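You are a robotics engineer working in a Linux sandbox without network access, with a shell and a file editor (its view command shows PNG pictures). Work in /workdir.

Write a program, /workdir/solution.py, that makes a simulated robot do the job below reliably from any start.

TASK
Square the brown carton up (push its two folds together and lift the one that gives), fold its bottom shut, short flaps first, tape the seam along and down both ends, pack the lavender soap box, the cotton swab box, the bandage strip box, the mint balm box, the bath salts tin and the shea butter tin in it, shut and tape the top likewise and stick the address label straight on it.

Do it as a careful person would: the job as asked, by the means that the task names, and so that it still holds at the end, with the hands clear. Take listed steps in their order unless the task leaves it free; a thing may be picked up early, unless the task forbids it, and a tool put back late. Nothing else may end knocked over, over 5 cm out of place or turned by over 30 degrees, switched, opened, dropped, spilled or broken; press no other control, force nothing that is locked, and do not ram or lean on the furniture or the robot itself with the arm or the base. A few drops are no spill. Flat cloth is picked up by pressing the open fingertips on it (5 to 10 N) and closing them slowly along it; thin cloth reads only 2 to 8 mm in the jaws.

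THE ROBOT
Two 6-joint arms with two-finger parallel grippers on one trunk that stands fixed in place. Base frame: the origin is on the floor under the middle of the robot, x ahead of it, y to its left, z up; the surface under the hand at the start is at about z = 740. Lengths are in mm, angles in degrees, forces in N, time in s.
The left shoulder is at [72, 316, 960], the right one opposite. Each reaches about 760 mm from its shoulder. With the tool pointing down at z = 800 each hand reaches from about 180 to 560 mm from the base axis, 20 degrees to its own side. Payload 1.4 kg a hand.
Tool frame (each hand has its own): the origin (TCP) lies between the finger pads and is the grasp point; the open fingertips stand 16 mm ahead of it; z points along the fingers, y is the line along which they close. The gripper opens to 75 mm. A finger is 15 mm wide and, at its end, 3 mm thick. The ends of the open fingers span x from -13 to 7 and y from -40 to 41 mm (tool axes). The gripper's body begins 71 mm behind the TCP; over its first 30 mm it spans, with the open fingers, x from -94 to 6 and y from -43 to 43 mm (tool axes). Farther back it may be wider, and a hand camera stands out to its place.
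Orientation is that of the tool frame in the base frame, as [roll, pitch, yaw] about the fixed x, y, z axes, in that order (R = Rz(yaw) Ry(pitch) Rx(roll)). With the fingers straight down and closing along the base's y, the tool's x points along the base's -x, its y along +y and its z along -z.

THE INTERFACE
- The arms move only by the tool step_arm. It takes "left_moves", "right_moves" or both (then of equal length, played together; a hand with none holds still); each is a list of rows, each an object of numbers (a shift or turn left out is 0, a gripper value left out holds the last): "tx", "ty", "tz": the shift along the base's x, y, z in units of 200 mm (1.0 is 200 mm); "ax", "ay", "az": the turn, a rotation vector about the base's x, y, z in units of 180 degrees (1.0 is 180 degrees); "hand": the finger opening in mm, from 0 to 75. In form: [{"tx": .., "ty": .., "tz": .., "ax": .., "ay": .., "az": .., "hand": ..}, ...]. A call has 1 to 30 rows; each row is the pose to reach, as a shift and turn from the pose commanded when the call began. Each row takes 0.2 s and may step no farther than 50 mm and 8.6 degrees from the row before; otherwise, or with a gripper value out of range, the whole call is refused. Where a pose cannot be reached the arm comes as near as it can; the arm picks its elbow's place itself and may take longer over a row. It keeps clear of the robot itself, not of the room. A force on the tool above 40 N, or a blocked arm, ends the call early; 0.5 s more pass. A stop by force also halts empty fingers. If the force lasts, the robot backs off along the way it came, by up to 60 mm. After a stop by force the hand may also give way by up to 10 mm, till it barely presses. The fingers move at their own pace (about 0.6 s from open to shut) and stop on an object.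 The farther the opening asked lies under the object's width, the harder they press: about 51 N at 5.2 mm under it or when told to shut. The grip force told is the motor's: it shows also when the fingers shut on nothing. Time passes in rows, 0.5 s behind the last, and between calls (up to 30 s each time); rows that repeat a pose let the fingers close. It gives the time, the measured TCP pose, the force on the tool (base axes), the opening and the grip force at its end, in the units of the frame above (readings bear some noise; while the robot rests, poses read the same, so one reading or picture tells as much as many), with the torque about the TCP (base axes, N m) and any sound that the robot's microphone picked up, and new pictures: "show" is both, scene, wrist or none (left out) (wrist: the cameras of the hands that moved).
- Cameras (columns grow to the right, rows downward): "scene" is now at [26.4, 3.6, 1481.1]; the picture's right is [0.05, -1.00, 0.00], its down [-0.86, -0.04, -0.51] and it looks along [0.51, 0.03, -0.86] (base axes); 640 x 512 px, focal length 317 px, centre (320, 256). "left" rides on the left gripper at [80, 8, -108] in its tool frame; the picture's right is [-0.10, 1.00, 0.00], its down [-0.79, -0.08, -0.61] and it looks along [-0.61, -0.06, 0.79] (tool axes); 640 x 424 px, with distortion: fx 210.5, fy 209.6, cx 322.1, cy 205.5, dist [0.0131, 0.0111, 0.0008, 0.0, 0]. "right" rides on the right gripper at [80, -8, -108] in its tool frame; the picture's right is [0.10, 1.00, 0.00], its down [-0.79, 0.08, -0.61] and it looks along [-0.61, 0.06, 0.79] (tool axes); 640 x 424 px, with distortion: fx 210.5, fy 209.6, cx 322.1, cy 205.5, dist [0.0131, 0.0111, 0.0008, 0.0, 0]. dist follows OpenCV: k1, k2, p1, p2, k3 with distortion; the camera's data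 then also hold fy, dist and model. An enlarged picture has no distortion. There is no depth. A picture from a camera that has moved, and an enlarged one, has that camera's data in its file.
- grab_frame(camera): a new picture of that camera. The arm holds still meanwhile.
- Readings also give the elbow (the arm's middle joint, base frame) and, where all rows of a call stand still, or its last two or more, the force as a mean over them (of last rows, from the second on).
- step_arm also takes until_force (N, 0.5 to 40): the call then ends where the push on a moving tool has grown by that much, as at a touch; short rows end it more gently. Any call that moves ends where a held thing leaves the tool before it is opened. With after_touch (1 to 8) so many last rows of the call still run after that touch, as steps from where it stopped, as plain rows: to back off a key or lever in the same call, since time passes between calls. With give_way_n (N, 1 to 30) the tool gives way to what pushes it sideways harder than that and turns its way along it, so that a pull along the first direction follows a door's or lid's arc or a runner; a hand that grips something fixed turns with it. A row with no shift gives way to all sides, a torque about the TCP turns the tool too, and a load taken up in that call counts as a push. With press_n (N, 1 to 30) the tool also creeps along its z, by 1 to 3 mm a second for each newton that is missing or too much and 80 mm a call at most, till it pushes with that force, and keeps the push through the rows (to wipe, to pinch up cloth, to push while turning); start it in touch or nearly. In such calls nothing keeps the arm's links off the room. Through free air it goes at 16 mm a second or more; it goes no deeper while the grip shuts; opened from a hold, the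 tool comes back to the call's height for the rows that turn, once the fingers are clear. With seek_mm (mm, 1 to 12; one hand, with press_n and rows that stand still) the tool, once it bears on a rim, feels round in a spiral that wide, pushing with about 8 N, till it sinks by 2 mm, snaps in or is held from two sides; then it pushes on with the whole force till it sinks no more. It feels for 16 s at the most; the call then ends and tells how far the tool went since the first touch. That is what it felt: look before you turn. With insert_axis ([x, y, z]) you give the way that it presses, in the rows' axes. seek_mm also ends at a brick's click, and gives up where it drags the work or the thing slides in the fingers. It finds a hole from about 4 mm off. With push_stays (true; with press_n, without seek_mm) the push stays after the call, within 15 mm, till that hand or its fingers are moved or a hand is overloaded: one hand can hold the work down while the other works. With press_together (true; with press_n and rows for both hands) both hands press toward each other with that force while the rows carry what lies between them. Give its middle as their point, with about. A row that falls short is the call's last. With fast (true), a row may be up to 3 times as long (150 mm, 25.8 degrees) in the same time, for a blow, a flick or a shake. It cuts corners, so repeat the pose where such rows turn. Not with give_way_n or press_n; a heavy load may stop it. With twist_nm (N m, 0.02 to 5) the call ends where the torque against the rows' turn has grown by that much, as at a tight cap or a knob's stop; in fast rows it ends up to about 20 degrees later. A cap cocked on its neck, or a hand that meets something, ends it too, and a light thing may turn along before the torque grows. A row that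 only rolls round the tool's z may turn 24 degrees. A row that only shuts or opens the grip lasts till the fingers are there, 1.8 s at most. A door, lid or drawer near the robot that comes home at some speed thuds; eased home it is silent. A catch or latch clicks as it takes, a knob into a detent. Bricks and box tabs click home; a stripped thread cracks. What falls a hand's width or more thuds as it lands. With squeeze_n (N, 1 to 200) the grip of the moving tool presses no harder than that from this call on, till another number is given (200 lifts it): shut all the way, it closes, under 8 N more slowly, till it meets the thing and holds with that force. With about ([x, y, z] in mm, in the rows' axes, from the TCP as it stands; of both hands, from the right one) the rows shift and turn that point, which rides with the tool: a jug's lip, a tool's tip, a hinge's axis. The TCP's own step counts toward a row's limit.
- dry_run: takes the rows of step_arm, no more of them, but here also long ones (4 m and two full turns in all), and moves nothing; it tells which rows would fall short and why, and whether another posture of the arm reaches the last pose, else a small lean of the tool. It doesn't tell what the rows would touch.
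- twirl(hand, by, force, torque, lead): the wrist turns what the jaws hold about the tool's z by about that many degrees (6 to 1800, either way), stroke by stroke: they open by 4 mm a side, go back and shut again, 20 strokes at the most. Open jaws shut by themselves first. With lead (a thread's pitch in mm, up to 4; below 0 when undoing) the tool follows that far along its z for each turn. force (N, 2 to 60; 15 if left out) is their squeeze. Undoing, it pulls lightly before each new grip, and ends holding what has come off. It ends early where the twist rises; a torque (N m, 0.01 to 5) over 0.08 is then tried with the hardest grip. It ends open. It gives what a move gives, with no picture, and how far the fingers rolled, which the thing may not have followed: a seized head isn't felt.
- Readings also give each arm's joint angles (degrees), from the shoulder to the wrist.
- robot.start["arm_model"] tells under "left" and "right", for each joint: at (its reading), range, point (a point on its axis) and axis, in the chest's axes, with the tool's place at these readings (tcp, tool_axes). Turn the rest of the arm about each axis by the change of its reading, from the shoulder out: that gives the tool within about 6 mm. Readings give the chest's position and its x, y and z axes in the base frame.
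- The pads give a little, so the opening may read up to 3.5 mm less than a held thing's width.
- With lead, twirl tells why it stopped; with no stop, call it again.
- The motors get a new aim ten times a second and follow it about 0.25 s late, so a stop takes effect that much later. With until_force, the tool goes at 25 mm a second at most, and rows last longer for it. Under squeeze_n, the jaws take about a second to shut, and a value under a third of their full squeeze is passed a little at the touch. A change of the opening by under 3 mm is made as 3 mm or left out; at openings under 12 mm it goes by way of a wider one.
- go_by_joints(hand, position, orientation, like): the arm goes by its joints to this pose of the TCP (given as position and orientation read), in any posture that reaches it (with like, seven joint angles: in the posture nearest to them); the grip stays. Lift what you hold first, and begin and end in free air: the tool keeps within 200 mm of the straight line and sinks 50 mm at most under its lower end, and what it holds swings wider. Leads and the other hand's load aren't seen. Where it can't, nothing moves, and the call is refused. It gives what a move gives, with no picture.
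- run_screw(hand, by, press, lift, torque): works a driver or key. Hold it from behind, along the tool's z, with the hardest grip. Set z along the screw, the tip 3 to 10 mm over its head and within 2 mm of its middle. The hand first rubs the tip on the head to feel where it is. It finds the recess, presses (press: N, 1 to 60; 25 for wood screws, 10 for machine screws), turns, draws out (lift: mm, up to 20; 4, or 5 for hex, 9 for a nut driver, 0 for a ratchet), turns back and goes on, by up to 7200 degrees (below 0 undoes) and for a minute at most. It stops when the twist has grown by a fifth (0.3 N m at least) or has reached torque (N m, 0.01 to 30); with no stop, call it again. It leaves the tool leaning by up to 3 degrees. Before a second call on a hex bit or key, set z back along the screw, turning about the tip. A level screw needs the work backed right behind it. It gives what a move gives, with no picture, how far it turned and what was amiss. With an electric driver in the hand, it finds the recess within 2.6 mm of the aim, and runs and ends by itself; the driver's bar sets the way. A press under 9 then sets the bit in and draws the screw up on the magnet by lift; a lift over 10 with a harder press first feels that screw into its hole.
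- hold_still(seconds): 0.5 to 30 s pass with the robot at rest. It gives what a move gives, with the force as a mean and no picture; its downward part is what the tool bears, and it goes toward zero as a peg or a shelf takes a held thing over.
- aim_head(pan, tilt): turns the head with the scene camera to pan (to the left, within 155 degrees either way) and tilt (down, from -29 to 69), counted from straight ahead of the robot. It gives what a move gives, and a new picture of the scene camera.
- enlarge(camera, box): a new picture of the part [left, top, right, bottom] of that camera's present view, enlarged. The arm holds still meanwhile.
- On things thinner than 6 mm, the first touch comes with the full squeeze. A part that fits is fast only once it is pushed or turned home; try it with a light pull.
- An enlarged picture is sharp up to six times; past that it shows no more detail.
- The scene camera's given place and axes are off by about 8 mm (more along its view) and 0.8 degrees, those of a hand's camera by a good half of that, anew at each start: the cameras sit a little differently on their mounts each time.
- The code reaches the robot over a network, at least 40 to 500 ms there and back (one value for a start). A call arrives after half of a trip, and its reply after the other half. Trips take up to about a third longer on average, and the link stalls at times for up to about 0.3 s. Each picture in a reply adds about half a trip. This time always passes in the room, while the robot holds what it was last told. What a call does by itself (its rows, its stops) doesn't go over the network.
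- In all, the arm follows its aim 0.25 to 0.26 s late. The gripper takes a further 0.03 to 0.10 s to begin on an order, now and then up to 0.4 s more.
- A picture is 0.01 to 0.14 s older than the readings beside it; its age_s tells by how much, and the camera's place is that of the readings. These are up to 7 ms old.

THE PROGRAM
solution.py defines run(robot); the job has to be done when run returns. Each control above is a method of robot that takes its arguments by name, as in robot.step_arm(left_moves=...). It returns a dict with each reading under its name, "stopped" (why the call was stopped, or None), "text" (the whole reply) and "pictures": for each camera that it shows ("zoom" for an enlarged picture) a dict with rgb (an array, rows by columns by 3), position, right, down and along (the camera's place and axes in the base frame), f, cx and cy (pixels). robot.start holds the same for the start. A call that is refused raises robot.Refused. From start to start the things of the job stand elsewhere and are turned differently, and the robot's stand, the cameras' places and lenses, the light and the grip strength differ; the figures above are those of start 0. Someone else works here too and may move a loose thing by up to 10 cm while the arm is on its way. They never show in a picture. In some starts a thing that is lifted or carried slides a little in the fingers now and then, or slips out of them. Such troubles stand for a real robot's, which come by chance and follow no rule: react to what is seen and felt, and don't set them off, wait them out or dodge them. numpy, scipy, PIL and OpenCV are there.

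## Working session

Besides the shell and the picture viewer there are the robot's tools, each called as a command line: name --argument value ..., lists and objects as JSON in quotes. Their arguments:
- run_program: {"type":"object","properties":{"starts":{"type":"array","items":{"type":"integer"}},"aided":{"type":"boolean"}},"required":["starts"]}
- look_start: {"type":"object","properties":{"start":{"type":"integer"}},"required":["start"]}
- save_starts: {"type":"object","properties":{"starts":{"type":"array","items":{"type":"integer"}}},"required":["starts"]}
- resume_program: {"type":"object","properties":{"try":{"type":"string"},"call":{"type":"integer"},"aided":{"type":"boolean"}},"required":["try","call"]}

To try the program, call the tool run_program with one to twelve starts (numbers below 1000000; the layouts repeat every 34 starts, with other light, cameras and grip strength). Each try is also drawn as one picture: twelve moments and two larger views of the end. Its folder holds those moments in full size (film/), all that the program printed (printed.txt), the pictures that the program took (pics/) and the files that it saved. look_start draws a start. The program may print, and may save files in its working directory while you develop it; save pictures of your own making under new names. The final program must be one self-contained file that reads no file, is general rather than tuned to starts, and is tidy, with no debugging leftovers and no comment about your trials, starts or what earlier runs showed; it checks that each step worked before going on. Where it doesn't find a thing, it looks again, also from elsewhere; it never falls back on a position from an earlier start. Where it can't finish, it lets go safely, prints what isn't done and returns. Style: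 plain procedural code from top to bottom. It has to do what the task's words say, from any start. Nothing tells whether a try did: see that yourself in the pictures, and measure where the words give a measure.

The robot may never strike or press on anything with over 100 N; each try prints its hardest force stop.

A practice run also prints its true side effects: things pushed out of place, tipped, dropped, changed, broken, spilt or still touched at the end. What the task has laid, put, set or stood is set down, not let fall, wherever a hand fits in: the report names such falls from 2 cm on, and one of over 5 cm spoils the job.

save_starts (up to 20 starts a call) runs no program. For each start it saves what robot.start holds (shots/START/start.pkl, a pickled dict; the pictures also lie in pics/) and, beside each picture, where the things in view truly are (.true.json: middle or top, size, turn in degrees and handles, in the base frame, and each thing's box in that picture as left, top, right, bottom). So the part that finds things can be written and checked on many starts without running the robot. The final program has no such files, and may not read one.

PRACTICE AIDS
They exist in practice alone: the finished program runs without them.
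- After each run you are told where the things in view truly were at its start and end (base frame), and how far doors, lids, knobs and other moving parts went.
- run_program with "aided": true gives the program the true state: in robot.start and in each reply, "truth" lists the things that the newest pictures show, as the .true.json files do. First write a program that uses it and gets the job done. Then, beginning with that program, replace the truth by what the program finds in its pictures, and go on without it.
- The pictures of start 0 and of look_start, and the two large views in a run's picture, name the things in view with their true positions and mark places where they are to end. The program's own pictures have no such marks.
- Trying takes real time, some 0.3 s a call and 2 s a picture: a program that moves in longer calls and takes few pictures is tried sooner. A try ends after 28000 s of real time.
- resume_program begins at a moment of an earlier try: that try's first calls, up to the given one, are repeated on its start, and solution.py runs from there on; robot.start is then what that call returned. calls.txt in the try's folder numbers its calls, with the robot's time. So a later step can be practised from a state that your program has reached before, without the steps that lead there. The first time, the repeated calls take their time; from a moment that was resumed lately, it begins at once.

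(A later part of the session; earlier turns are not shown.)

```bash
cd /workdir/src; cat j_pack.py i_turn.py
```

```text
# ---------------------------------------------------------------- packing

FLOOR, RIM = TABLE + 8, TABLE + UPRIGHT + FLAP
# Each slot: toward which end it lies (0: in the middle), and whether in the far row. They are filled in this order.
SLOTS = {'box': [(1, True), (-1, True), (1, False), (-1, False)], 'tin': [(0, True), (0, False)]}


def hand_points(target, opening):
    """Points on the outline of the fingers, the gripper's body and its camera."""
    fingers = [(x, s * (opening / 2 + thick), z) for z, back, thick in ((16, -5, 3), (1, -18, 6), (-14, -32, 8), (-40, -62, 17), (-55, -94, 25))
               for x in np.linspace(back, 6, 4) for s in (-1, 1)]
    body = [(x, y, z) for x in (-94, -44, 6) for y in (-43, 0, 43) for z in (-71, -101)]
    camera = [(x, y, z) for x in (68, 92) for y in (-19, 19) for z in (-97, -119)]
    motor = [(x, y, z) for x, y in ((-73, 0), (-13, 0), (-43, 30), (-43, -30)) for z in (-130, -166, -196)]
    return target[0] + np.array(fingers + body + camera + motor) @ target[1].T


def outside(points, box):
    """How far some points stay from a box or a round thing, which is a place, a yaw and a size."""
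    off = np.abs((points - spot(box, height=box[2][2] / 2)) @ rot(Z, box[1]))
    if is_round(box[2]):
        off[..., 0] = np.hypot(off[..., 0], off[..., 1])
    return (off - vec(*box[2]) / 2).max(-1).min()


def clearance(points, name):
    """How far some points stay from the table, the board, the open carton and all items still to pack but the named one."""
    boxes = [state['board'], (*state['carton'], (LENGTH, WIDTH, RIM - TABLE))] + [box for other, box in state['items'].items() if other != name]
    return min(points[:, 2].min() - TABLE, *[outside(points, box) for box in boxes])


def outline(box):
    return patch(spot(box, height=20), box[1], *box[2][:2], 5).reshape(-1, 3)


def hold_height(box):
    return max(box[2][2] - 12, 25)


def opening_for(box):
    return min(box[2][1] + 22, 75)


def room_for(name, target):
    """How far the left hand stays from its joints' limits, and its open fingers from all else, as it comes down on an item."""
    room, opening = min(margin('left', up(target, h)) for h in (0, 60)), opening_for(state['items'][name])
    return room, min(clearance(hand_points(up(target, h), opening), name) for h in (0, 20, 40, 60)) if room > 2 else 0


def plan_grasp(name, box, leans, back, spare=0):
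    """The left hand's best pose on an item, back mm short of its middle, and its lean: across a box, or from any side on a tin.
    None if all are out of reach."""
    best = -np.inf, None
    for yaw, lean, tilt in product(range(0, 360, 20) if is_round(box[2]) else (box[1], box[1] + 180), leans, (0, -6, 6, -12, 12)):
        place = spot((box[0], yaw), -back, 0, hold_height(box) + abs(tilt) / 3 + max(0, lean - 50) / 1.5)
        target = place, rot(frame(yaw)[0], tilt) @ slant(lean, yaw)
        room, free = room_for(name, target)
        merit = min(room, 12) / 2 + min(free, 8) - abs(tilt) - abs(lean - leans[0]) / 2
        if room > 2 + spare and free > 2.5 + spare and merit > best[0]:
            best = merit, (target, lean)
    return best[1]


def packing_grasp(name, box, spare=0):
    """A grasp with which the hand also fits into the carton."""
    return plan_grasp(name, box, *(((0, -7, 7, 14), 0) if name.endswith('tin') else ((35, 28, 42, 50), 10)), spare)


def holds_item():
    return 'taken from' in state and abs(gap('left') - state['items'][state['item']][2][1]) < 9


def carry_item(robot, way, **options):
    lead(robot, 8, left=way, rest=1, **options)
    if not holds_item():
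        raise Mishap(f'the {state["item"]} is not in the fingers')


def take_item(robot, name, target, height):
    """Grips an item, after a last look whether it is still there, and lifts it to a height."""
    box, state['item'] = state['items'][name], name
    move(robot, left=[(level(target[0], RIM + 70), target[1]), up(target, 60)], grips={'left': opening_for(box)}, rest=1)
    seen, score = item_fit(look(robot, spot(box, height=20), 110), name, box, 16, 12)
    noted(name, *seen[:2], score)  # dbg
    if score < 0.42 or not close_to(seen, box, 5, 7):
        doubt(box, 'the ' + name)
    lead(robot, left=target, mm=12, rest=1)
    grip(robot, 'left', 0, squeeze_n=12)
    hands('gripped', ['left'])  # dbg
    state['taken from'] = target
    carry_item(robot, up(target, 60), mm=12)
    dropping(robot, 0)  # dbg
    carry_item(robot, (level(target[0], height), target[1]), mm=25)


def lower_item(robot, way, feeling):
    """Takes an item down a way. Feeling: something may lie beneath, so the last part goes in steps till the item is borne."""
    last = [between(a, b, t) for a, b in zip(way[-4:], way[-3:]) for t in (0.25, 0.5, 0.75, 1)] if feeling else []
    try:
        carry_item(robot, way[:-3] if feeling else way, mm=10, deg=4)
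        for target in last:
            move(robot, left=target, mm=10, deg=4, rest=1)
            hands('  step', ['left'])  # dbg
            if pose('left')[0][2] > target[0][2] + 6:
                break
    except Mishap:
        if not holds_item() or pose('left')[0][2] > way[-1][0][2] + 40:
            raise


def set_down(robot, way, feeling=False):
    """Carries an item to the start of a way and down it, lets go and comes back up."""
    dropping(robot, 1, way)  # dbg
    carry_item(robot, way[0], mm=25, deg=6)
    try:
        dropping(robot, 2, way)  # dbg
        lower_item(robot, way, feeling)
        hands('down', ['left']); see('down', pose('left')[0], half=180)  # dbg
        del state['taken from']
        grip(robot, 'left', gap('left') + 10)
    finally:
        start = up(pose('left'), 22)
        move(robot, left=[start] + [target for target in way[::-1] if target[0][2] > start[0][2]], mm=14, deg=5)
    park(robot, 'left')


def way_in(item, slot, lean):
    """The left hand's poses from above the open carton down to a slot, its heel and its camera passing the rim one by one."""
    (end, far), (length, width, _) = slot, item[2]
    box, low = state['carton'], FLOOR + hold_height(item) + 6
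    yaw = box[1] + (180 if end < 0 else 0)

    def at(along, across, z, tilt):
        R = rot(frame(box[1])[0], tilt) @ slant(np.clip(lean, 35, 40) if end else np.clip(lean, -3, 3), yaw)
        return level(spot(box, (end or 1) * along, across), max(z, low)), R
    across, tilt = (70 - max(width, 40) / 2, 20) if far else (-18, 2)
    if end:
        last = 95 - max(length, 70) / 2
        inner = 46 if (0, far) in state['slots']['tin'] else last
        way = [(38, 0, RIM + 60, 0), (38, 0, RIM + 18, 0), (57, 0, RIM - 14, 0), (57, 0, RIM - 40, 0), (inner, 0.15 * across, RIM - 75, 0.2 * tilt),
               (inner, 0.85 * across, low + 38, 0.8 * tilt), (max(inner, 50), across, low + 14, tilt), (last, across, low + tilt / 5, tilt)]
    else:
        way = [(-6, 0, RIM + 65, 0), (-6, 0, RIM - 60, 0), (2, 0.25 * across, RIM - 84, 0.3 * tilt),
               (2, 0.9 * across, low + 42, 0.9 * tilt), (-3, across, low + 20, tilt), (-4, across, low + tilt / 5, tilt)]
    return [at(*w) for w in way]


def count_packed(name):
    del state['items'][name], state['slots'][name[-3:]][0]


def put_in(robot, name):
    """Packs an item. False if the hand cannot take it in a way that also fits into the carton."""
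    grasp = packing_grasp(name, state['items'][name])
    if grasp is None:
        return False
    say('packing', name, grasp[1], bearing(-grasp[0][1][:, 0]))  # dbg
    way = way_in(state['items'][name], state['slots'][name[-3:]][0], grasp[1])
    take_item(robot, name, grasp[0], way[0][0][2])
    set_down(robot, way, state['jumbled'])
    count_packed(name)
    return True


def lift_near(robot, name):
    """Lifts an item to a free place where it can be taken for packing. False if there is no such way."""
    box = state['items'][name]
    grasp = plan_grasp(name, box, (0, 15, 30, 42, 50, 56), 6 if name.endswith('tin') else box[2][0] / 3.6)
    for turn, place in product((0, 30, -30, 60, -60, 90, -90), state['places']) if grasp else ():
        goal = place, box[1] + turn, box[2]
        there = place + rot(Z, turn) @ (grasp[0][0] - box[0]), rot(Z, turn) @ grasp[0][1]
        if clearance(outline(goal), name) > 10 and min(room_for(name, there)) > 4 and packing_grasp(name, goal, 3):
            say('lifting', name, grasp[1], place, turn)  # dbg
            take_item(robot, name, grasp[0], there[0][2] + 80)
            set_down(robot, [up(there, h) for h in (80, 30, 2)])
            state['items'][name] = goal
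            return True
    return False


def draw_near(robot, name):
    """The fingertips reach over an item's far edge, or else onto its top, and draw it to a free place where it can be taken.
    False if there is no such way."""
    box = start, yaw, (length, width, height) = state['items'][name]
    outward = bearing(start - arm_base('left', AS_READ)[0])
    for place in sorted(state['places'], key=lambda place: norm(place - start)) if start[2] == BOARD else ():
        way = np.linspace(start, place, 6)
        if (norm(place - start) < 25 or clearance(np.vstack([outline((p, *box[1:])) for p in way[1:]]), name) < 5
                or not packing_grasp(name, (place, *box[1:]), 3)):
            continue
        along = unit(place - start)
        edge = length / 2 if is_round(box[2]) else 0.5 / np.max(np.abs(along @ rot(Z, yaw))[:2] / vec(length, width))
        for reach, lean, roll in product((edge + 3, 0), (30, 38, 45, 50, 56, 62), (0, 60, -60, 90, -90)):
            R, opening, path = slant(lean, outward) @ rot(Z, roll), 0 if roll else 26, way + height * Z - reach * along
            poses = [tip_pose(p, R) for p in (path[0] + 30 * Z, *path)]
            if all(margin('left', p) > 2.5 and clearance(hand_points(p, opening), name) > 5 for p in poses):
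                say('drawing', name, lean, roll, place)  # dbg
                state['item'] = name
                move(robot, left=[up(poses[0], 150), poses[0]], grips={'left': opening})
                move(robot, left=[poses[1], pushing('left', path[0], R, -4 * Z)], mm=7, rest=1)
                hands('on', ['left']); see('on', start, 130)  # dbg
                move(robot, left=[pushing('left', p, R, 3 * along - 3 * Z) for p in path], mm=8, rest=1)
                hands('drawn', ['left']); see('drawn', start, 130)  # dbg
                move(robot, left=[up(pose('left'), h) for h in (0, 50)], mm=12)
                park(robot, 'left')
                return True
    return False


def lies_inside(robot, name):
    """Whether the left hand's camera sees a spot of an item's colour on the floor of the carton."""
    box, R = state['carton'], slant(-8, state['carton'][1])
    move(robot, left=(level(spot(box, -65), RIM + 150) - R @ vec(80, 8, -108), R), grips={'left': 75}, rest=2)
    view = hand_view(robot, 'left')
    share = colour_share(view, patch(level(box[0], FLOOR + 30), box[1], 200, 130), *ITEMS[name][1:])
    park(robot, 'left')
    shares = [colour_share(view, patch(level(box[0], FLOOR + 30), box[1], 200, 130), *ITEMS[n][1:]) for n in ITEMS]  # dbg
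    say('  inside', name, 100 * np.array([cv2.GaussianBlur(s, (0, 0), 5).max() - np.median(s) for s in shares]).round(2), 100 * np.median(shares, (1, 2)))  # dbg
    return cv2.GaussianBlur(share, (0, 0), 5).max() - np.median(share) > 0.2


def find_again(robot, name):
    """Looks for the item that was handled last: where it should be, then with the carton out of the way, and in the carton."""
    place, middle = state['items'][name][0], (state['items'][name][0] + state['carton'][0]) / 2
    box = item_in(look(robot, level(place, BOARD + 30), 170), name, place, 130, True)
    if box is None or box[2] != ITEMS[name][0]:
        carry(robot, closing_place())
        box = item_in(look(robot, level(middle, BOARD + 30), 260), name, middle, 220, True)
    if box is None and not lies_inside(robot, name):
        box = find_item(robot, name, middle, 220, True)
    if box is None or outside(box[0], (*state['carton'], (LENGTH, WIDTH, FLAP))) < 0:
        count_packed(name)
        state['jumbled'] = True
    elif outside(box[0], state['board']) > 0:
        view = look(robot, box[0], 110)
        state['items'][name] = item_fit(view, name, (sighted(view, project(view, box[0]), TABLE), *box[1:]), 6, 5)[0]
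    else:
        state['items'][name] = box


def pack_next(robot):
    """Packs an item or brings one into reach; the boxes go first, as far as they can.
    The carton makes way for an item that lies off the board or too close to it."""
    strays = [name for name, box in state['items'].items() if box[0][2] < BOARD]
    for place, ways in ((packing_place(), (put_in, lift_near, draw_near)), (closing_place(), (lift_near, draw_near)))[bool(strays):]:
        carry(robot, place)
        for kind, way in product(SLOTS, ways):
            if any(way(robot, name) for name in strays or list(state['items']) if name.endswith(kind)):
                return
    raise Trouble('the hand does not reach the ' + ', the '.join(strays or state['items']))


# ---------------------------------------------------------------- turning the carton upright

def tip_over(robot):
    """Both hands squeeze the end walls and tip the carton away from the robot onto its side."""
    def between_hands(x):
        place = vec(x, np.interp(label[1], [-500, -400, -315], [-68, 15, 80]), TABLE)
        return place, bearing(place - 60 * X) - 90

    def squeeze(hand, t, off, lift=0, push=0):
        middle, yaw = partway(*ends, t)
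        (u, v), inward = frame(yaw), SIDE[hand] * frame(yaw)[0]
        R = tool_axes(cs(77)[0] * rot(u, -20 - 90 * t) @ v + cs(77)[1] * inward, inward)
        place = middle + (np.dot(cs(90 * t), (134, 131)) + lift) * Z - (110 + off) * inward
        return pushing(hand, place - 6 * R[:, 0], R, push * inward)
    label = state['label'][0]
    bring_to(robot, between_hands(closing_place()[0][0]))
    box, goal = state['carton'], between_hands(min(435, label[0] - 12))
    ends = (spot(box, 0, -52), box[1]), (spot(goal, 0, 47), goal[1])
    move_both(robot, squeeze, [(0, 40, 130), (0, 25)], grips={'left': 40, 'right': 40}, rest=1)
    move_both(robot, squeeze, [(0, 6), (0, 3, 0, 8)], mm=6, rest=2)
    hands('squeezed'); see('squeezed')  # dbg
    move_both(robot, squeeze, [(t, 3, 16, 8) for t in np.linspace(0, 1, 13)], mm=12, deg=4)
    move_both(robot, squeeze, [(1, 3, -3, 8)], mm=5, rest=2)
    state['carton'] = goal
    hands('down'); see('down')  # dbg
    move_both(robot, squeeze, [(1, 6, -3), (1, 14), (0.8, 22)], mm=8, deg=4)
    move_both(robot, squeeze, [(0.5, 35, 10), (0.2, 45, 60)])
    park(robot)


def packing_place():
    """Near the things to pack, and broadside to the left shoulder."""
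    label = state['label'][0]
    place = vec(max(350, label[0] - 130), label[1] + 465, TABLE)
    return place, bearing(place - arm_base('left', AS_READ)[0]) - 90


def carry(robot, goal):
    """Slides the open carton along the table, a hand on each short flap."""
    def hold(hand, t, above):
        now = partway(box, goal, t)
        return spot(now, -110 * SIDE[hand], 0, UPRIGHT + FLAP - 4 + above), slant(22, now[1] + 90)
    for _ in range(3):
        box = state['carton']
        if close_to(box, goal, 15, 5):
            return
        move_both(robot, hold, [(0, 80), (0, 40)], grips={'left': 50, 'right': 50})
        move_both(robot, hold, [(0, -18)], mm=12, rest=1)
        move_both(robot, hold, [(0, -18)], grips={'left': 0, 'right': 0}, squeeze_n=20, rest=7)
        move_both(robot, hold, [(t, -15) for t in np.linspace(0, 1, 6)], mm=10, deg=3, rest=2)
        hands('carried')  # dbg
        move_both(robot, hold, [(1, -18)], grips={'left': 40, 'right': 40}, rest=4)
        move_both(robot, hold, [(1, 70)], mm=20)
        park(robot)
        state['carton'] = goal
        find_carton(robot)
        say('goal', *goal)  # dbg
    if not close_to(state['carton'], goal, 30, 10):
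        raise Trouble('the open carton does not slide')
```

```bash
cd /workdir/src; cat g_shut.py h_tape.py k_label.py
```

```text
# ---------------------------------------------------------------- folding the flaps

def lid_of(above=0):
    """The standing carton's place at the level of its upper hinges, and its yaw."""
    return spot(state['carton'], height=state['shape'][0] + above), state['carton'][1]


def crease_short_flaps(robot):
    """Bends both short flaps well in at once, so that the carton stays put and they stay leaning in."""
    lid = lid_of()
    u, v = frame(lid[1])

    def push(hand, angle):
        inward, (c, s) = SIDE[hand] * u, cs(angle)
        place = lid[0] - 4 * Z - 110 * inward + np.interp(angle, [30, 90], [62, 54]) * (c * Z + s * inward) + 5 * (s * Z - c * inward)
        return tip_pose(place, tool_axes(cs(32)[1] * inward - cs(32)[0] * Z + 0.25 * v, -inward))
    move(robot, **{hand: [up(push(hand, -25), 60), push(hand, -20)] for hand in SIDE}, grips={'left': 0, 'right': 0})
    for angles in ((-5, 8, 18), (28, 40), (52, 64), (78, 92), (106, 118)):
        lead(robot, **{hand: [push(hand, angle) for angle in angles] for hand in SIDE}, mm=8)
    hands('creased'); see('creased')  # dbg
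    wait(robot, 6)
    move(robot, **{hand: [push(hand, angle) for angle in (100, 70, 40)] + [up(push(hand, 40), 90)] for hand in SIDE}, mm=20)
    park(robot)


def fold_long_flaps(robot):
    """The right hand's sloping side holds down what is folded, while the left takes each long flap by its end and rolls it in."""
    lid = lid_of()
    u, v = frame(lid[1])

    def press(above, across=22, along=0):
        R = tool_axes(cs(50)[0] * rot(Z, -6) @ -u - cs(50)[1] * Z, Z)
        return tip_pose(spot(lid, along, across, above), R, vec(-51, 0, -20))

    def flap(side, angle, back=0, down=0):
        turn, (c, s) = rot(u, side * angle), cs(30 if side > 0 else 21)
        R = turn @ tool_axes(c * u - s * Z, -Z)
        return spot(lid, -98, side * 75, -down) + turn @ (56 * Z) - back * R[:, 2], R
    near, far = -1, 1
    move(robot, right=[press(160), press(100)], left=[flap(near, 0, 90, -90), flap(near, 0, 50)], grips={'left': 40})
    move(robot, right=press(25), left=flap(near, 0), mm=12, rest=1)
    pinch_flap(robot, 35)
    move(robot, right=press(-12), mm=6, rest=1)
    hands('pressed'); see('pressed')  # dbg
    move(robot, left=[flap(near, angle, down=3) for angle in np.linspace(0, 48, 7)], mm=6, deg=4, rest=1)
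    hands('near 48'); see('near 48')  # dbg
    move(robot, right=press(75), mm=12)
    move(robot, left=[flap(near, angle, down=4) for angle in np.linspace(48, 76, 4)], right=press(75, -35, 30), mm=10, deg=4, rest=1)
    move(robot, right=press(8, -35, 30), mm=8, rest=1)
    hands('taken'); see('taken')  # dbg
    grip(robot, 'left', 12)
    move(robot, left=flap(near, 76, 45, 4), mm=10)
    move(robot, right=press(-5, -35, 30), mm=6, rest=1)
    move(robot, left=[flap(near, 50, 70, -20), flap(far, 0, 70, -10), flap(far, 0, 45)], grips={'left': 40})
    move(robot, left=flap(far, 0), mm=12, rest=1)
    pinch_flap(robot, 35)
    hands('far gripped'); see('far gripped')  # dbg
    move(robot, left=[flap(far, angle, down=3) for angle in np.linspace(0, 60, 7)], mm=6, deg=4, rest=20)
    hands('far 60'); see('far 60')  # dbg
    move(robot, right=press(70, -35, 30), mm=12)
    move(robot, right=press(70, 0, 35), grips={'right': 44}, rest=1)
    move(robot, right=press(28, 0, 35), mm=8, rest=1)
    grip(robot, 'left', 12)
    move(robot, left=flap(far, 60, 45, 3), mm=10)
    move(robot, right=press(-8, 0, 35), mm=6, rest=1)
    hands('both flat'); see('both flat')  # dbg
    wait(robot, 6)
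    move(robot, right=press(100, 0, 35), left=up(flap(far, 60, 70), 80), mm=15)
    park(robot)


def twist(robot, goal):
    """Turns and shifts the standing carton between two fingertips that bear on the middles of its end walls."""
    box, height = state['carton'], state['shape'][0]

    def touch(hand, t, off, above=-30, push=0):
        now, s = partway(box, goal, t), SIDE[hand]
        u, v = frame(now[1])
        R = rot(v, -18) @ tool_axes(-Z, -v) if hand == 'left' else rot(u, 28) @ tool_axes(-Z, -u)
        return pushing(hand, spot(now, -s * (118 + off), 0, height + above), R, s * push * u)
    move_both(robot, touch, [(0, 30, 120), (0, 22)], grips={'left': 0, 'right': 0}, mm=25)
    move_both(robot, touch, [(t, 0, -30, 4 if height == BOTTOM_UP else 7) for t in np.linspace(0, 1, 6)], mm=7, rest=2)
    hands('twisted')  # dbg
    move_both(robot, touch, [(1, 22)], mm=10)
    move_both(robot, touch, [(1, 30, 120)], mm=25)
    park(robot)
    state['carton'] = goal


def bring_to(robot, goal, mm=15, deg=4):
    for _ in range(3):
        if close_to(state['carton'], goal, mm, deg):
            return
        twist(robot, goal)
        find_carton(robot)
        say('goal', *goal)  # dbg
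    if not close_to(state['carton'], goal, 2 * mm, 2 * deg):
        raise Trouble('the carton does not slide')


def taping_place():
    place = closing_place()[0]
    return place, np.interp(place[1], [-30, 25], [-38, -30])


# ---------------------------------------------------------------- taping

# In the gun's axes: x from the handle to the head, z upward as it lies.
ROLLER, GUN_MIDDLE, GUN_WEIGHT = vec(235, -34, 0), vec(108, 16, 0), 4.2
HUB = np.array([edge for radius in (36, 52) for edge in circle(radius, 28, 77, -27)[3:9]])[..., [0, 2, 1]]


def gun_hold(origin, G, flipped, weight=GUN_WEIGHT, force=np.zeros(3)):
    """The command for the right hand on the gun's handle, under the gun's weight and a force on its roller.
    Flipped: with the hand's camera toward the gun's head, which is how it can tape."""
    target = origin + G @ vec(52 if flipped else 25, 0, -4), G @ tool_axes(-Z, X if flipped else -X)
    return braced('right', target, [(origin + G @ GUN_MIDDLE, -weight * Z), (origin + G @ ROLLER, force)])


def over_gun(gun, flipped, height, weight=0):
    return gun_hold(gun[0] + height * Z, rot(Z, gun[1]), flipped, weight)


def holds_gun():
    return 'flipped' in state and 16 < gap('right') < 28


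def hub_place(robot):
    """Where the right hand's camera sees the tape roll, in the plane of the finger pads."""
    view = hand_view(robot, 'right', (np.zeros(3), rot(X, 90)))
    fit = max((fit_edges(view, HUB + side * Z, vec(0, -12), 0, vec(24, 32), 0) for side in (-4, 0, 4)), key=lambda fit: fit[2])
    say('  hub', fit[0][:2], fit[2])  # dbg
    return fit[0]


def check_gun(robot):
    if not holds_gun() or state['flipped'] and norm(hub_place(robot) - state['hub']) > 14:
        raise Mishap('the tape gun has slid in the fingers')


def take_gun(robot, flipped):
    gun = state['gun']
    move(robot, right=[over_gun(gun, flipped, 130), over_gun(gun, flipped, 55)], grips={'right': 56}, rest=1)
    if not handle_shows(look(robot, gun[0], 120), gun):
        doubt(gun, 'the tape gun')
    move(robot, right=over_gun(gun, flipped, 0), mm=12, rest=1)
    grip(robot, 'right', 0, squeeze_n=200)
    state['flipped'] = flipped
    if not holds_gun():
        raise Mishap('the fingers have missed the handle')
    state.setdefault('gun home', gun)
    if flipped:
        state['hub'] = hub_place(robot)
    move(robot, right=[over_gun(gun, flipped, height, GUN_WEIGHT) for height in (3, 45)], mm=12, rest=1)
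    check_gun(robot)


def lay_gun(robot):
    """Brings the gun over its place and lowers it in steps till the board bears it, for it may hang low in the fingers."""
    gun, flipped = state['gun'], state['flipped']
    if pose('right')[0][2] > gun[0][2] + 60:
        move(robot, right=over_gun(gun, flipped, 190 if flipped else 110, GUN_WEIGHT), mm=22, deg=5.5)
    for height in range(46, 3, -7):
        move(robot, right=over_gun(gun, flipped, height, GUN_WEIGHT), mm=16, rest=1)
        say('   lay', height, pose('right')[0][2] - gun[0][2] + 4 - height)  # dbg
        if pose('right')[0][2] > gun[0][2] + height + 4:
            break
    else:
        move(robot, right=over_gun(gun, flipped, 0), mm=8, rest=2)
    del state['flipped']
    grip(robot, 'right', 56)
    move(robot, right=over_gun(gun, flipped, 80), mm=20)
    park(robot, 'right')


def turning_place():
    """Where the gun can lie crosswise on its board, so that the hand can take it the other way round."""
    label, yaw = state['label']
    return level(label + rot(Z, yaw) @ vec(-142, 143, 0), GUN_LEVEL), yaw - 90


def shift_gun(robot, place, mm, deg):
    """Looks for the gun and lays it on a place, unless it lies that near to it."""
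    for _ in range(3):
        state['gun'] = find_gun(robot, *state['gun'])
        if close_to(state['gun'], place, mm, deg):
            return
        take_gun(robot, False)
        move(robot, right=over_gun(state['gun'], False, 110, GUN_WEIGHT), mm=15)
        state['gun'] = place
        lay_gun(robot)
    raise Trouble('the tape gun does not stay where it is laid')


def hold_flaps(robot, top):
    """The left hand's open fingertips press both long flaps shut, near their left end."""
    place, R = spot(top, -74), slant(30, top[1])
    move(robot, left=[tip_pose(place + h * Z, R) for h in (130, 60)], grips={'left': 58})
    move(robot, left=[pushing('left', place + h * Z, R, -f * Z) for h, f in ((35, 0), (20, 6), (5, 12))], mm=7)
    felt = bear_down(robot, 'left', place, R, 16)
    hands('holding', ['left']); see('holding')  # dbg
    if felt[2] > place[2] + 12:
        raise Mishap('the flaps do not close')


def tape_seam(robot):
    """Rolls the tape up the right end, along the seam and down the left end, and tips the gun onto its blade.
    The roller feels for each face; the left hand holds the carton all the while."""
    top = lid_of(2)
    u, v = frame(top[1])
    axes, trim = np.column_stack([u, v, Z]), np.zeros(3)

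    def roller():
        p, R = pose('right')
        return (p + R @ tool_axes(-Z, X).T @ (ROLLER - vec(52, 0, -4)) - top[0]) @ axes

    def command(along, above, lean, force_u=0, force_z=0):
        G = rot(v, -lean) @ np.column_stack([-Z, u, -v])
        return gun_hold(top[0] + axes @ (vec(along, 0, above) + trim) - G @ ROLLER, G, True, force=force_u * u + force_z * Z)

    def roll(*way, free=(0, 1, 0), mm=8):
        move(robot, right=[command(*w) for w in way], mm=mm, deg=3, rest=1)
        trim[:] = np.clip(trim + 0.7 * vec(*free) * (vec(way[-1][0], 0, way[-1][1]) - roller()), -15, 15)
        say('   roller', way[-1], roller(), trim)  # dbg
        return roller()

    def up_right_end():
        state['heard'] = ''
        roll((150, -56, 0), mm=15, free=(1, 1, 1))
        roll((140, -56, 0), free=(1, 1, 1))
        wall = roll((122, -56, 0, 4))[0]
        wall = roll((wall, -56, 0, 7))[0]
        if abs(wall - 120) > 16:
            raise Mishap('the roller has missed the end of the carton')
        roll((wall, -15, 0, 7, -2))
        if 'rip' not in state['heard']:
            raise Mishap('the tape has not caught')
        for above in range(-6, 35, 5):
            along, _, face = roll((wall - 3, above, 0, 2.5, -2))
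            if along < wall - 9:
                break
        along, _, face = roll((along, face - 3, 0, 2, 8))
        face = roll((along - 6, face, 0, 2, 9))[2]
        if abs(face - 9) > 16:
            raise Mishap('the roller has missed the top of the carton')
        return wall, face

    def along_seam(wall, face):
        roll((wall - 70, face, 0, 2, 9), free=(1, 1, 0))
        roll((wall - 114, face, 5, 2, 9), free=(1, 1, 0))
        move(robot, left=[up(pose('left'), h) for h in (0, 25)], mm=12)
        move(robot, left=[tip_pose(spot(top, -90, 60, 35), slant(45, -65)), tip_pose(aside + 12 * Z, R)], grips={'left': 0}, mm=20)
        move(robot, left=tip_pose(aside - 2 * Z, R), mm=6)
        aside[:] = bear_down(robot, 'left', aside, R, 20)
        hands('aside'); see('aside', top[0], 180)  # dbg
        face = roll((-30, face, 20, 2, 9), (-60, face, 40, 2, 9), free=(1, 1, 0))[2]
        return wall / 2 - 186, roll((-85, face, 54, 2, 9), free=(1, 1, 0))[2]

    def down_left_end(end, face):
        roll((end + 26, face, 54, 2, 8), free=(1, 1, 0))
        for along in end + vec(20, 15, 10, 5, 0):
            if roll((along, face, 54, 1, 6))[2] < face - 8:
                break
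        roll((end, face - 14, 54, 0, 2), (end - 2, face - 24, 54, 0, 1), free=(0, 1, 1))
        move(robot, left=pushing('left', aside, R, -20 * Z - 4 * u), mm=6)
        end = roll((end, face - 24, 54, -4, 1), free=(0, 1, 1))[0]
        roll((end, face - 24, 54, -7, 1))
        roll((end, face - 40, 54, -7, 2), (end, face - 70, 52, -7, 2))
        state['heard'] = ''
        for lean in (44, 37, 30, 23):
            roll((end, face - 70, lean, -5, 0))
            if 'snap' in state['heard']:
                break
    aside, R = spot(top, -40, 63), slant(55, -82)
    move(robot, right=over_gun(state['gun'], True, 190, GUN_WEIGHT), mm=15, rest=2)
    hold_flaps(robot, top)
    move(robot, right=[command(180, 90, 0), command(180, 20, 0)], mm=20, deg=5, rest=1)
    try:
        check_gun(robot)
        down_left_end(*along_seam(*up_right_end()))
    finally:
        along, _, above = roller()
        clear, lean = np.clip(along + 50 * np.sign(along) * (above < 0), -180, 180), 35 * (along < -40)
        move(robot, right=command(clear, above + 10, lean), mm=8)
        move(robot, right=[command(clear, 50, lean), command(max(clear, -60), 70, 5)], mm=20, deg=5)
        move(robot, left=[up(pose('left'), h) for h in (0, 25)], mm=10)
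        move(robot, left=[(pose('left')[0] + 90 * Z + 80 * Y, pose('left')[1]), PARK['left']])


def tape_once(robot):
    bring_to(robot, taping_place())
    shift_gun(robot, turning_place(), 30, 20)
    take_gun(robot, True)
    tape_seam(robot)
    lay_gun(robot)


# ---------------------------------------------------------------- labelling

def label_hold(label, lean, along=0, above=0, back=0):
    """The right hand's pose with the near end of a label between its fingers, which close from above and below.
    Lean: by how much they point down, and by how much they tilt to the side."""
    u, v = frame(label[1])
    R = rot(v, lean[0]) @ rot(u, lean[1]) @ slant(90, label[1] + 9) @ rot(Z, -90)
    return spot(label, along - 55, -4, above) - back * R[:, 2], R


def least_lean(label, least, *ways):
    leans = [(pitch, tilt) for tilt in (0, 3, 6, 9, 12) for pitch in range(least, 41, 2)]
    return next((lean for lean in leans if all(margin('right', label_hold(label, lean, *way)) > 1.6 for way in ways)), (36, 6))


def white_share(view, points):
    _, saturation, brightness = hsv(colours(view, points))
    return np.mean((saturation < 0.25) & (brightness > 0.55))


def take_label(robot):
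    """Pinches the end of the label that stands out from the feeder, and peels it off."""
    for _ in range(3):
        label = state['label'] = find_label(robot, state['label'][0], 30)
        lean = least_lean(label, 8, (0, 0), (-30, 0), (0, 20))
        along, above = 37 * (vec(1, 0) + vec(-1, 1) * cs(lean[0]))
        low = min(above, 21 * cs(lean[0])[0] + 16 * cs(lean[0])[1] - 12)
        move(robot, right=[label_hold(label, (40, 0), -40, 130), label_hold(label, lean, -36, low)], grips={'right': 42}, rest=1)
        if white_share(look(robot, label[0], 120), patch(spot(label, 25), label[1], 56, 68)) > 0.6:
            lead(robot, 8, right=label_hold(label, lean, 0, low), mm=10, rest=2)
            see('at label', label[0], 110)  # dbg
            lead(robot, 8, right=label_hold(label, lean, along, above), mm=5, rest=5, grips={'right': 0}, squeeze_n=40)
            hands('label', ['right']); say(lean); see('pinched', label[0], 110)  # dbg
            move(robot, right=[label_hold(label, lean, 0, above + h) for h in (20, 50, 110)], mm=8)
            move(robot, right=label_hold((label[0] + 170 * Y, label[1] - 20), (25, 0), 0, 140), mm=25, rest=1)
            if white_share(look(robot, label[0], 120), patch(spot(label, 20, -10), label[1], 50, 40)) < 0.3:
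                return
        else:
            move(robot, right=label_hold(label, (40, 0), -40, 130))
        park(robot, 'right')
    raise Trouble('the label does not come off its feeder')


def label_on_top(robot, guess, length):
    """Place and yaw of the label on the carton, from so much of its length as lies flat; None if it does not show."""
    a, b = LABEL[0] / 2, LABEL[1] / 2
    edges = ring((a - length, -b, guess[0][2]), (a, -b, guess[0][2]), (a, b, guess[0][2]), (a - length, b, guess[0][2]))
    view = look(robot, guess[0], 130)
    place, yaw, score = fit_edges(view, edges[:4 if length == LABEL[0] else 3], *guess, 25, 20)
    found = level(place, guess[0][2]), yaw
    white = white_share(view, patch(spot(found, 20), yaw, 60, 60))
    noted('address label', place, yaw - 90, score, white)  # dbg
    return found if score > 0.55 and white > 0.6 else None


def label_place(robot):
    """The middle of the near long flap, and the bearing from there to the carton's left end."""
    box = find_carton(robot, mm=30, deg=10)
    return spot(box, 0, -31, UPRIGHT + 2), box[1] + 180


def stick_label(robot):
    """Lays the label down from its far end, holds it while the right hand lets go, and then dabs it on all over."""
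    def finger(along, across, above, force=0):
        return pushing('left', spot(goal, along, across, above), slant(28, -50), -force * Z)

    def dab(along, across):
        move(robot, left=[finger(along, across, 14), finger(along, across, 0), finger(along, across, 0, 9)], mm=8, rest=3)

    def lift():
        move(robot, left=[up(pose('left'), h) for h in (0, 14)], mm=8)
    find_carton(robot, (UPRIGHT, SHUT))
    bring_to(robot, (closing_place()[0], -122), 25, 4)
    take_label(robot)
    goal = held = label_place(robot)
    lean = least_lean(goal, 18, (0, 10), (0, 14, 50), (14, 70))
    lowering = [(14, 75), (12, 45), (4, 25), (0, 4 + lean[0] / 3)]
    for last in (False, False, True):
        move(robot, right=[label_hold(held, lean, 14, 130), label_hold(held, lean, *lowering[0])], mm=25, deg=6, rest=1)
        lead(robot, 8, right=[label_hold(held, lean, *way) for way in lowering], mm=8, rest=2)
        seen = label_on_top(robot, goal, 76)
        if seen is None:
            raise Trouble('the label is no longer in the fingers')
        if last or close_to(seen, goal, 9, 3):
            break
        move(robot, right=[label_hold(held, lean, *way) for way in lowering[::-1] + [(30, 100)]], mm=8)
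        move(robot, right=label_hold((held[0] - 150 * Y, held[1] - 20), lean, 30, 130), mm=25)
        goal = label_place(robot)
        turn = goal[1] - seen[1]
        held = goal[0] + rot(Z, turn) @ (held[0] - seen[0]), held[1] + turn
    goal = seen
    move(robot, left=[finger(40, 0, above) for above in (130, 30)], grips={'left': 0})
    dab(40, 0)
    lift()
    dab(10, 0)
    hands('held'); see('held', goal[0], 130)  # dbg
    grip(robot, 'right', 8)
    move(robot, right=[label_hold(held, lean, 0, 10, 18), label_hold(held, lean, 0, 14, 50)], mm=5)
    see('let go', goal[0], 130)  # dbg
    move(robot, right=label_hold(held, lean, 0, 70, 60))
    park(robot, 'right')
    for along, across in ((-10, 0), (-38, 0), *[(along, across) for along in (-42, 0, 42) for across in (-22, 22)]):
        lift()
        dab(along, across)
    lift()
    park(robot, 'left')
    goal = label_place(robot)
    seen = label_on_top(robot, goal, LABEL[0])
    say('label', DBG['truth'].get('address label'), creases())  # dbg
    if seen is None or not close_to(seen, goal, 25, 7):
        raise Trouble('the label does not lie straight')
```

```bash
cd /workdir; cat runs/087_start19/log.txt | head -70; echo ------; cat runs/087_start6/log.txt | head -90; cat src/t/lib.py; cat src/t/s.sh; nproc
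```

```text
#0 == stage 0 calibrating t=0
#52 errors [0.8 -0.8 1.5 -0.1 -0.3 0.4] [0.1 0.9 0.4 0.5 0.4 -0.7 2.7 1.2 -3.1 0 -1.2 -0 0.7] [0.4 0.9 0.3 -1.2 1.6 2.5 -4.7 -1.1 -2.1 0.1 -1.2 0 0.7] [508.6 198.2 1055.7] 25
#53 == stage 1 finding the things t=79
#55   saw address label [408.9 -473.1] -93.4 score 0.88 err [-2.1 0.9] -0.4
#56   saw address label [408.9 -473.1] -93.4 score 0.88 err [-2.1 0.9] -0.4
#57   saw red tape gun [390.4 -345.5] -4.3 score 0.70 1.00 err [-1.6 0.5] -1.3
#58   saw lavender soap box [526.7 397.4] 122.9 score 0.70 err [-2.3 0.4] 1.9
#59   saw cotton swab box [583.8 303.8] 121.2 score 0.71 err [-2.2 0.8] 0.2
#60   saw bandage strip box [453.8 352.8] 122.5 score 0.72 err [-2.2 -0.2] 1.5
#61   saw mint balm box [510.4 258.8] 121.2 score 0.69 err [-2.6 -0.2] 0.2
#62   saw bath salts tin [384.6 311] 0.0 score 0.64 err [-3.4 -1] 59.0
#63   saw shea butter tin [441.9 217.4] 0.0 score 0.72 err [-3.1 -0.6] 59.0
#64   saw flat [393.4 -83.2] -97.1 score 1.04 err [1.8 0.2] -0.1
#65 == stage 2 squaring the carton up t=92
#68 dragged  | l p[405 36 762] e[-4 -10 10] a[-4 2 0] F[-4 -0 7] g0 | r p[399 -167 763] e[-11 1 7] a[2 3 -0] F[-4 -4 8] g0
#71   saw flat [419.9 -68.7] -95.1 score 0.97 err [1.6 0.1] -0.1
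#74 dragged  | l p[404 35 762] e[-1 -14 11] a[-5 1 -0] F[1 -2 6] g0 | r p[396 -164 764] e[-11 2 6] a[1 3 -0] F[-4 -1 5] g0
#77   saw flat [422.5 -67.1] -94.5 score 0.96 err [1.9 -0.2] -0.5
#80 dragged  | l p[403 36 762] e[2 -14 12] a[-5 0 -0] F[2 -1 6] g0 | r p[394 -164 764] e[-9 1 6] a[1 3 -0] F[-4 -2 5] g0
#83   saw flat [422.5 -66.1] -94.0 score 0.96 err [1.9 -0.2] 0.0
#86 dragged  | l p[403 37 762] e[1 -13 12] a[-4 0 -0] F[2 -1 9] g0 | r p[394 -163 763] e[-11 2 5] a[1 3 -0] F[-5 -1 7] g0
#89   saw flat [422.5 -66.1] -94.0 score 0.96 err [0.5 -0.2] -1.0
#94 STOPPED the flat carton does not slide
#95 END c[426 11 742] y-93.0 t0 
#95 END [411 -474 824] y-93.0 t0 [392 -346 778] y-3.0 t0
------
#0 == stage 0 calibrating t=0
#52 errors [0.6 2 -0.5 0 0.4 0.3] [0.5 0.5 -0 -3.5 1.7 1.9 -6 1.8 -2.6 -0.2 -1 -0 0.7] [0.1 0.8 -0.1 -0.5 0.2 2 4.3 -2.7 -2.9 0.1 -1.1 0 0.8] [559.3 207.1 1067.8] 24
#53 == stage 1 finding the things t=76
#55   saw address label [436.9 -447.4] -90.4 score 0.89 err [6.9 0.6] -0.4
#56   saw address label [436.9 -447.9] -90.4 score 0.85 err [6.9 0.1] -0.4
#57   saw red tape gun [411.1 -321.5] -1.1 score 0.68 1.00 err [8.1 0.5] -1.1
#58   saw lavender soap box [441.9 251.1] 141.9 score 0.72 err [6.9 0.1] -1.1
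#59   saw no cotton swab box [347 318 764]
#60   saw no cotton swab box [347 318 764]
#62   saw no cotton swab box [347 318 764]
#65   saw cotton swab box [352.6 315.1] 141.1 score 0.67 err [5.6 -2.9] -1.9
#67   saw bandage strip box [493.4 319.1] 142.4 score 0.60 err [7.4 0.1] -0.6
#68   saw mint balm box [405.4 385] 143.1 score 0.69 err [6.4 0] 0.1
#69   saw bath salts tin [540.9 380.8] 0.0 score 0.59 err [5.9 -1.2] 37.0
#70   saw shea butter tin [452.8 447.6] 0.0 score 0.63 err [5.8 -1.4] 37.0
#71   saw flat [423.5 -48.4] -101.5 score 1.07 err [10.2 0.2] -0.5
#72 == stage 2 squaring the carton up t=93
#75 dragged  | l p[436 70 762] e[-1 -11 10] a[-4 1 0] F[2 -1 8] g0 | r p[426 -132 764] e[-11 3 8] a[2 4 -0] F[-4 -2 7] g0
#78   saw flat [450.5 -33.4] -95.5 score 1.11 err [10.2 0.3] -0.5
#81 dragged  | l p[433 70 762] e[4 -13 12] a[-5 -0 0] F[1 -2 7] g0 | r p[419 -131 765] e[-12 1 7] a[1 3 -0] F[-2 -4 7] g0
#84   saw flat [450 -31.6] -94.1 score 1.07 err [11.4 0.2] -0.1
#87 dragged  | l p[432 71 762] e[-1 -12 11] a[-5 1 0] F[2 -0 8] g0 | r p[422 -128 765] e[-11 4 7] a[2 3 -0] F[-5 -2 7] g0
#90   saw flat [451.9 -29] -93.5 score 1.07 err [9.9 0.9] -0.5
#92 down  | l p[465 176 753] e[-0 -3 7] a[-1 0 0] F[3 1 8] g0 | r p[441 -233 754] e[-1 1 5] a[0 0 -0] F[-2 1 9] g0
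#92 -0.48
#94 squeezed  | l p[465 173 754] e[2 19 -3] a[5 -1 -1] F[1 10 7] g0 | r p[442 -202 756] e[-3 -18 -3] a[-5 0 1] F[-2 -8 0] g0
#94   span 366.60 384
#95 squeezed  | l p[463 167 755] e[7 57 -23] a[16 -3 -2] F[0 29 9] g0 | r p[441 -196 758] e[-8 -61 -18] a[-17 0 3] F[2 -22 0] g0
#95   span 355.46 354
#96 9  | l p[463 167 755] e[7 57 -23] a[16 -3 -2] F[1 28 8] g0 | r p[440 -194 779] e[-9 -62 -20] a[-18 0 3] F[1 -21 0] g0
#97 68  | l p[465 174 754] e[1 11 1] a[3 -0 -0] F[-3 7 6] g0 | r p[448 -116 886] e[-0 -7 -2] a[-2 -0 0] F[-3 -3 -0] g0
#97   span 308.21 312
#100 135  | l p[456 61 754] e[2 8 -12] a[4 -0 1] F[-0 5 -7] g0 | r p[443 -103 858] e[-6 -9 13] a[-0 2 0] F[-1 -10 21] g0
#105   saw tube [444.9 -65.8] -93.9 score 1.12 0.59 err [5.9 3.2] 0.1
#105 c[439 -69 742] y-94.0 t0 rbf=-0
#106 == stage 3 standing it bottom up t=202
#108 at flap  | l p[345 -44 900] e[-0 0 2] a[-1 0 0] F[0 2 2] g50
#109 gripped  | l p[346 -45 906] e[1 -1 8] a[-0 -2 -0] F[-1 0 2] g3
#111 down  | l p[498 5 966] e[2 -2 7] a[-1 -1 1] F[-1 0 8] g3
#115   saw (172, (0, 0)) [434.5 -33.1] -65.5 score 1.05 0.57 err [11.5 -4.8] -0.5
#115 c[355 -60 864] y-65.0 t90 
#116 == stage 4 folding the bottom shut t=229
#122 creased  | l p[410 15 907] e[6 -5 8] a[-1 -2 0] F[-0 -2 5] g0 | r p[452 -88 902] e[2 5 5] a[1 -0 0] F[-1 2 4] g0
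#126   saw (172, (70, 0)) [436.6 -34.5] -64.9 score 0.93 0.70 0.82 err [10.1 -2] 1.1
#126 c[358 -63 864] y-66.0 t90 
#130 pressed  | l p[327 22 967] e[-1 -1 -1] a[0 -0 -0] F[2 -0 0] g3 | r p[440 26 924] e[0 2 6] a[1 -0 0] F[1 -2 5] g0
#131 near 48  | l p[367 39 950] e[3 -1 3] a[-0 -2 -0] F[-4 -1 2] g3 | r p[441 27 924] e[2 3 7] a[1 -1 0] F[-0 -1 4] g0
#134 taken  | l p[378 46 923] e[2 0 1] a[0 0 1] F[1 -1 1] g3 | r p[400 -25 947] e[-1 2 9] a[1 -0 0] F[1 0 11] g0
#140 far gripped  | l p[464 86 968] e[1 0 -0] a[-0 -1 0] F[3 2 2] g3 | r p[401 -24 934] e[0 4 10] a[1 -0 0] F[1 -1 13] g0
#142 far 60  | l p[420 67 939] e[1 1 2] a[-1 -1 0] F[-1 4 3] g3 | r p[402 -24 934] e[1 4 10] a[2 -0 -0] F[1 -0 12] g0
#148 both flat  | l p[386 91 950] e[1 -1 1] a[-0 -0 -0] F[1 -2 -1] g12 | r p[435 -13 935] e[0 4 13] a[2 -0 0] F[3 0 16] g44
#152   saw (172, (90, 51)) [435.2 -35.4] -66.2 score 1.13 0.64 0.63 err [9.7 -2.9] -0.2
#152 c[357 -63 864] y-66.0 t90 
#153 == stage 5 taping the bottom t=326
#155 twisted  | l p[338 45 899] e[-12 9 -6] a[2 3 -1] F[0 1 3] g0 | r p[520 -107 896] e[14 -7 -1] a[-2 -3 -2] F[-1 -3 1] g0
#159   saw (172, (90, 51)) [431.4 -27.9] -37.8 score 1.06 err [11.2 -0] 0.2
#159 goal [431.9 -30 740] -38.00
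#160   saw red tape gun [411.1 -321.1] -1.1 score 0.71 1.00 err [8.1 0.9] -1.1
#162   handle 1.00 0.00
#168    lay 46 1.13
#169    lay 39 1.42
#170    lay 32 1.80
#171    lay 25 1.29
#172    lay 18 1.08
#173    lay 11 1.26
#174    lay 4 0.64
#179   saw red tape gun [309.6 -394.3] -90.1 score 0.69 1.00 err [5.6 -0.3] 0.9
#181   handle 1.00 0.00
#184   hub [5.7 1.2] 0.72
#186   hub [6.3 1.8] 0.73
#191 holding  | l p[364 25 924] e[21 -17 19] a[-5 -6 -0] F[-3 2 21] g57
#193   hub [7.3 2.8] 0.72
#194    roller [150 -56 0] [148.7 -0.6 -54.5] [0.9 0.4 -1.1]
#195    roller [140 -56 0] [138.6 0.6 -58] [1.9 0 0.3]
#196    roller [122 -56 0 4] [121.7 0.4 -54.8] [1.9 -0.3 0.3]
#197    roller [121.7 -56 0 7] [119 1.6 -56.1] [1.9 -1.4 0.3]
#198   !!  rip
#198    roller [119 -15 0 7 -2] [119 3 -11.5] [1.9 -3.5 0.3]
#199    roller [116 -6 0 2.5 -2] [120.8 3 1.2] [1.9 -5.6 0.3]
#200   !!  rip
#200    roller [116 -1 0 2.5 -2] [115.6 1.9 8.8] [1.9 -6.9 0.3]
#201    roller [116 4 0 2.5 -2] [111.3 1 12.3] [1.9 -7.6 0.3]
#202    roller [116 9 0 2.5 -2] [99.9 -4.4 13.6] [1.9 -4.5 0.3]
#203    roller [99.9 10.6 0 2 8] [86.5 -5.1 10.4] [1.9 -0.9 0.3]
#204   !!  rip
#204    roller [80.5 10.4 0 2 9] [70.8 -1.4 10.3] [1.9 0 0.3]
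#205   !!  rip
#205    roller [49 10.3 0 2 9] [40.4 0.8 9.8] [7.9 -0.5 0.3]
#206   !!  rip
#206    roller [5 10.3 5 2 9] [-0.2 0 9.4] [11.6 -0.5 0.3]
import glob, pickle, json, sys, time, os
for f in sorted(glob.glob('/workdir/src/[a-x]_*.py')): exec(open(f).read())
exec(open('/workdir/src/y_dbg.py').read())
from PIL import Image
def load(d, ck=None):
    """zooms of a run by call number; state from its last checkpoint"""
    d = (glob.glob(f'/workdir/runs/{d}') or glob.glob(f'/workdir/runs/{d}*'))[0]
    cks = sorted(glob.glob(d + '/ck*.pkl'), key=lambda f: int(f.split('ck')[-1][:-4]))
    if cks: state.update(pickle.load(open(cks[-1] if ck is None else f'{d}/ck{ck}.pkl', 'rb')))
    else:
        s = open(d + '/solution.py').read(); state.update(pickle.loads(base64.b64decode(eval(s.split("DBG['resume'] = ")[1].split('\n')[0]))))
    calls = [int(l.split()[0]) for l in open(d + '/calls.txt') if 'enlarge' in l]
    fs = sorted(glob.glob(d + '/pics/*_zoom.png'), key=lambda f: int(os.path.basename(f).split('_')[0]))
    log = pickle.load(open(d + '/truth.pkl', 'rb'))
    return dict(zip(calls[::-1], fs[::-1])), log
def view_of(f):
    p = {k: np.array(v) if isinstance(v, list) else v for k, v in json.load(open(f[:-3] + 'json')).items()}
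    return corrected({**p, 'rgb': np.array(Image.open(f).convert('RGB'))}, state['camera_error'])
def draw(im, view, edges, place, yaw, col=(0, 255, 0)):
    for e in edges: cv2.line(im, *[tuple(map(int, project(view, level(place, 0) + rot(Z, yaw) @ vec(*q)))) for q in e], col, 1)
def sheet(ims, cols=3, w=620):
    ims = [cv2.resize(m, (w, int(w * .8)), interpolation=cv2.INTER_AREA) for m in ims]
    ims += [ims[0] * 0] * (-len(ims) % cols)
    Image.fromarray(np.vstack([np.hstack(ims[i:i + cols]) for i in range(0, len(ims), cols)])).save('/workdir/pics/m.png')
for d in /workdir/runs/$1*; do echo "=== $d"; grep -E "MISHAP|STOPPED|span|!! s|tape \[|lifting|drawing|drawn|#[0-9]+ label \[" $d/log.txt | cut -c1-150; done
2
```

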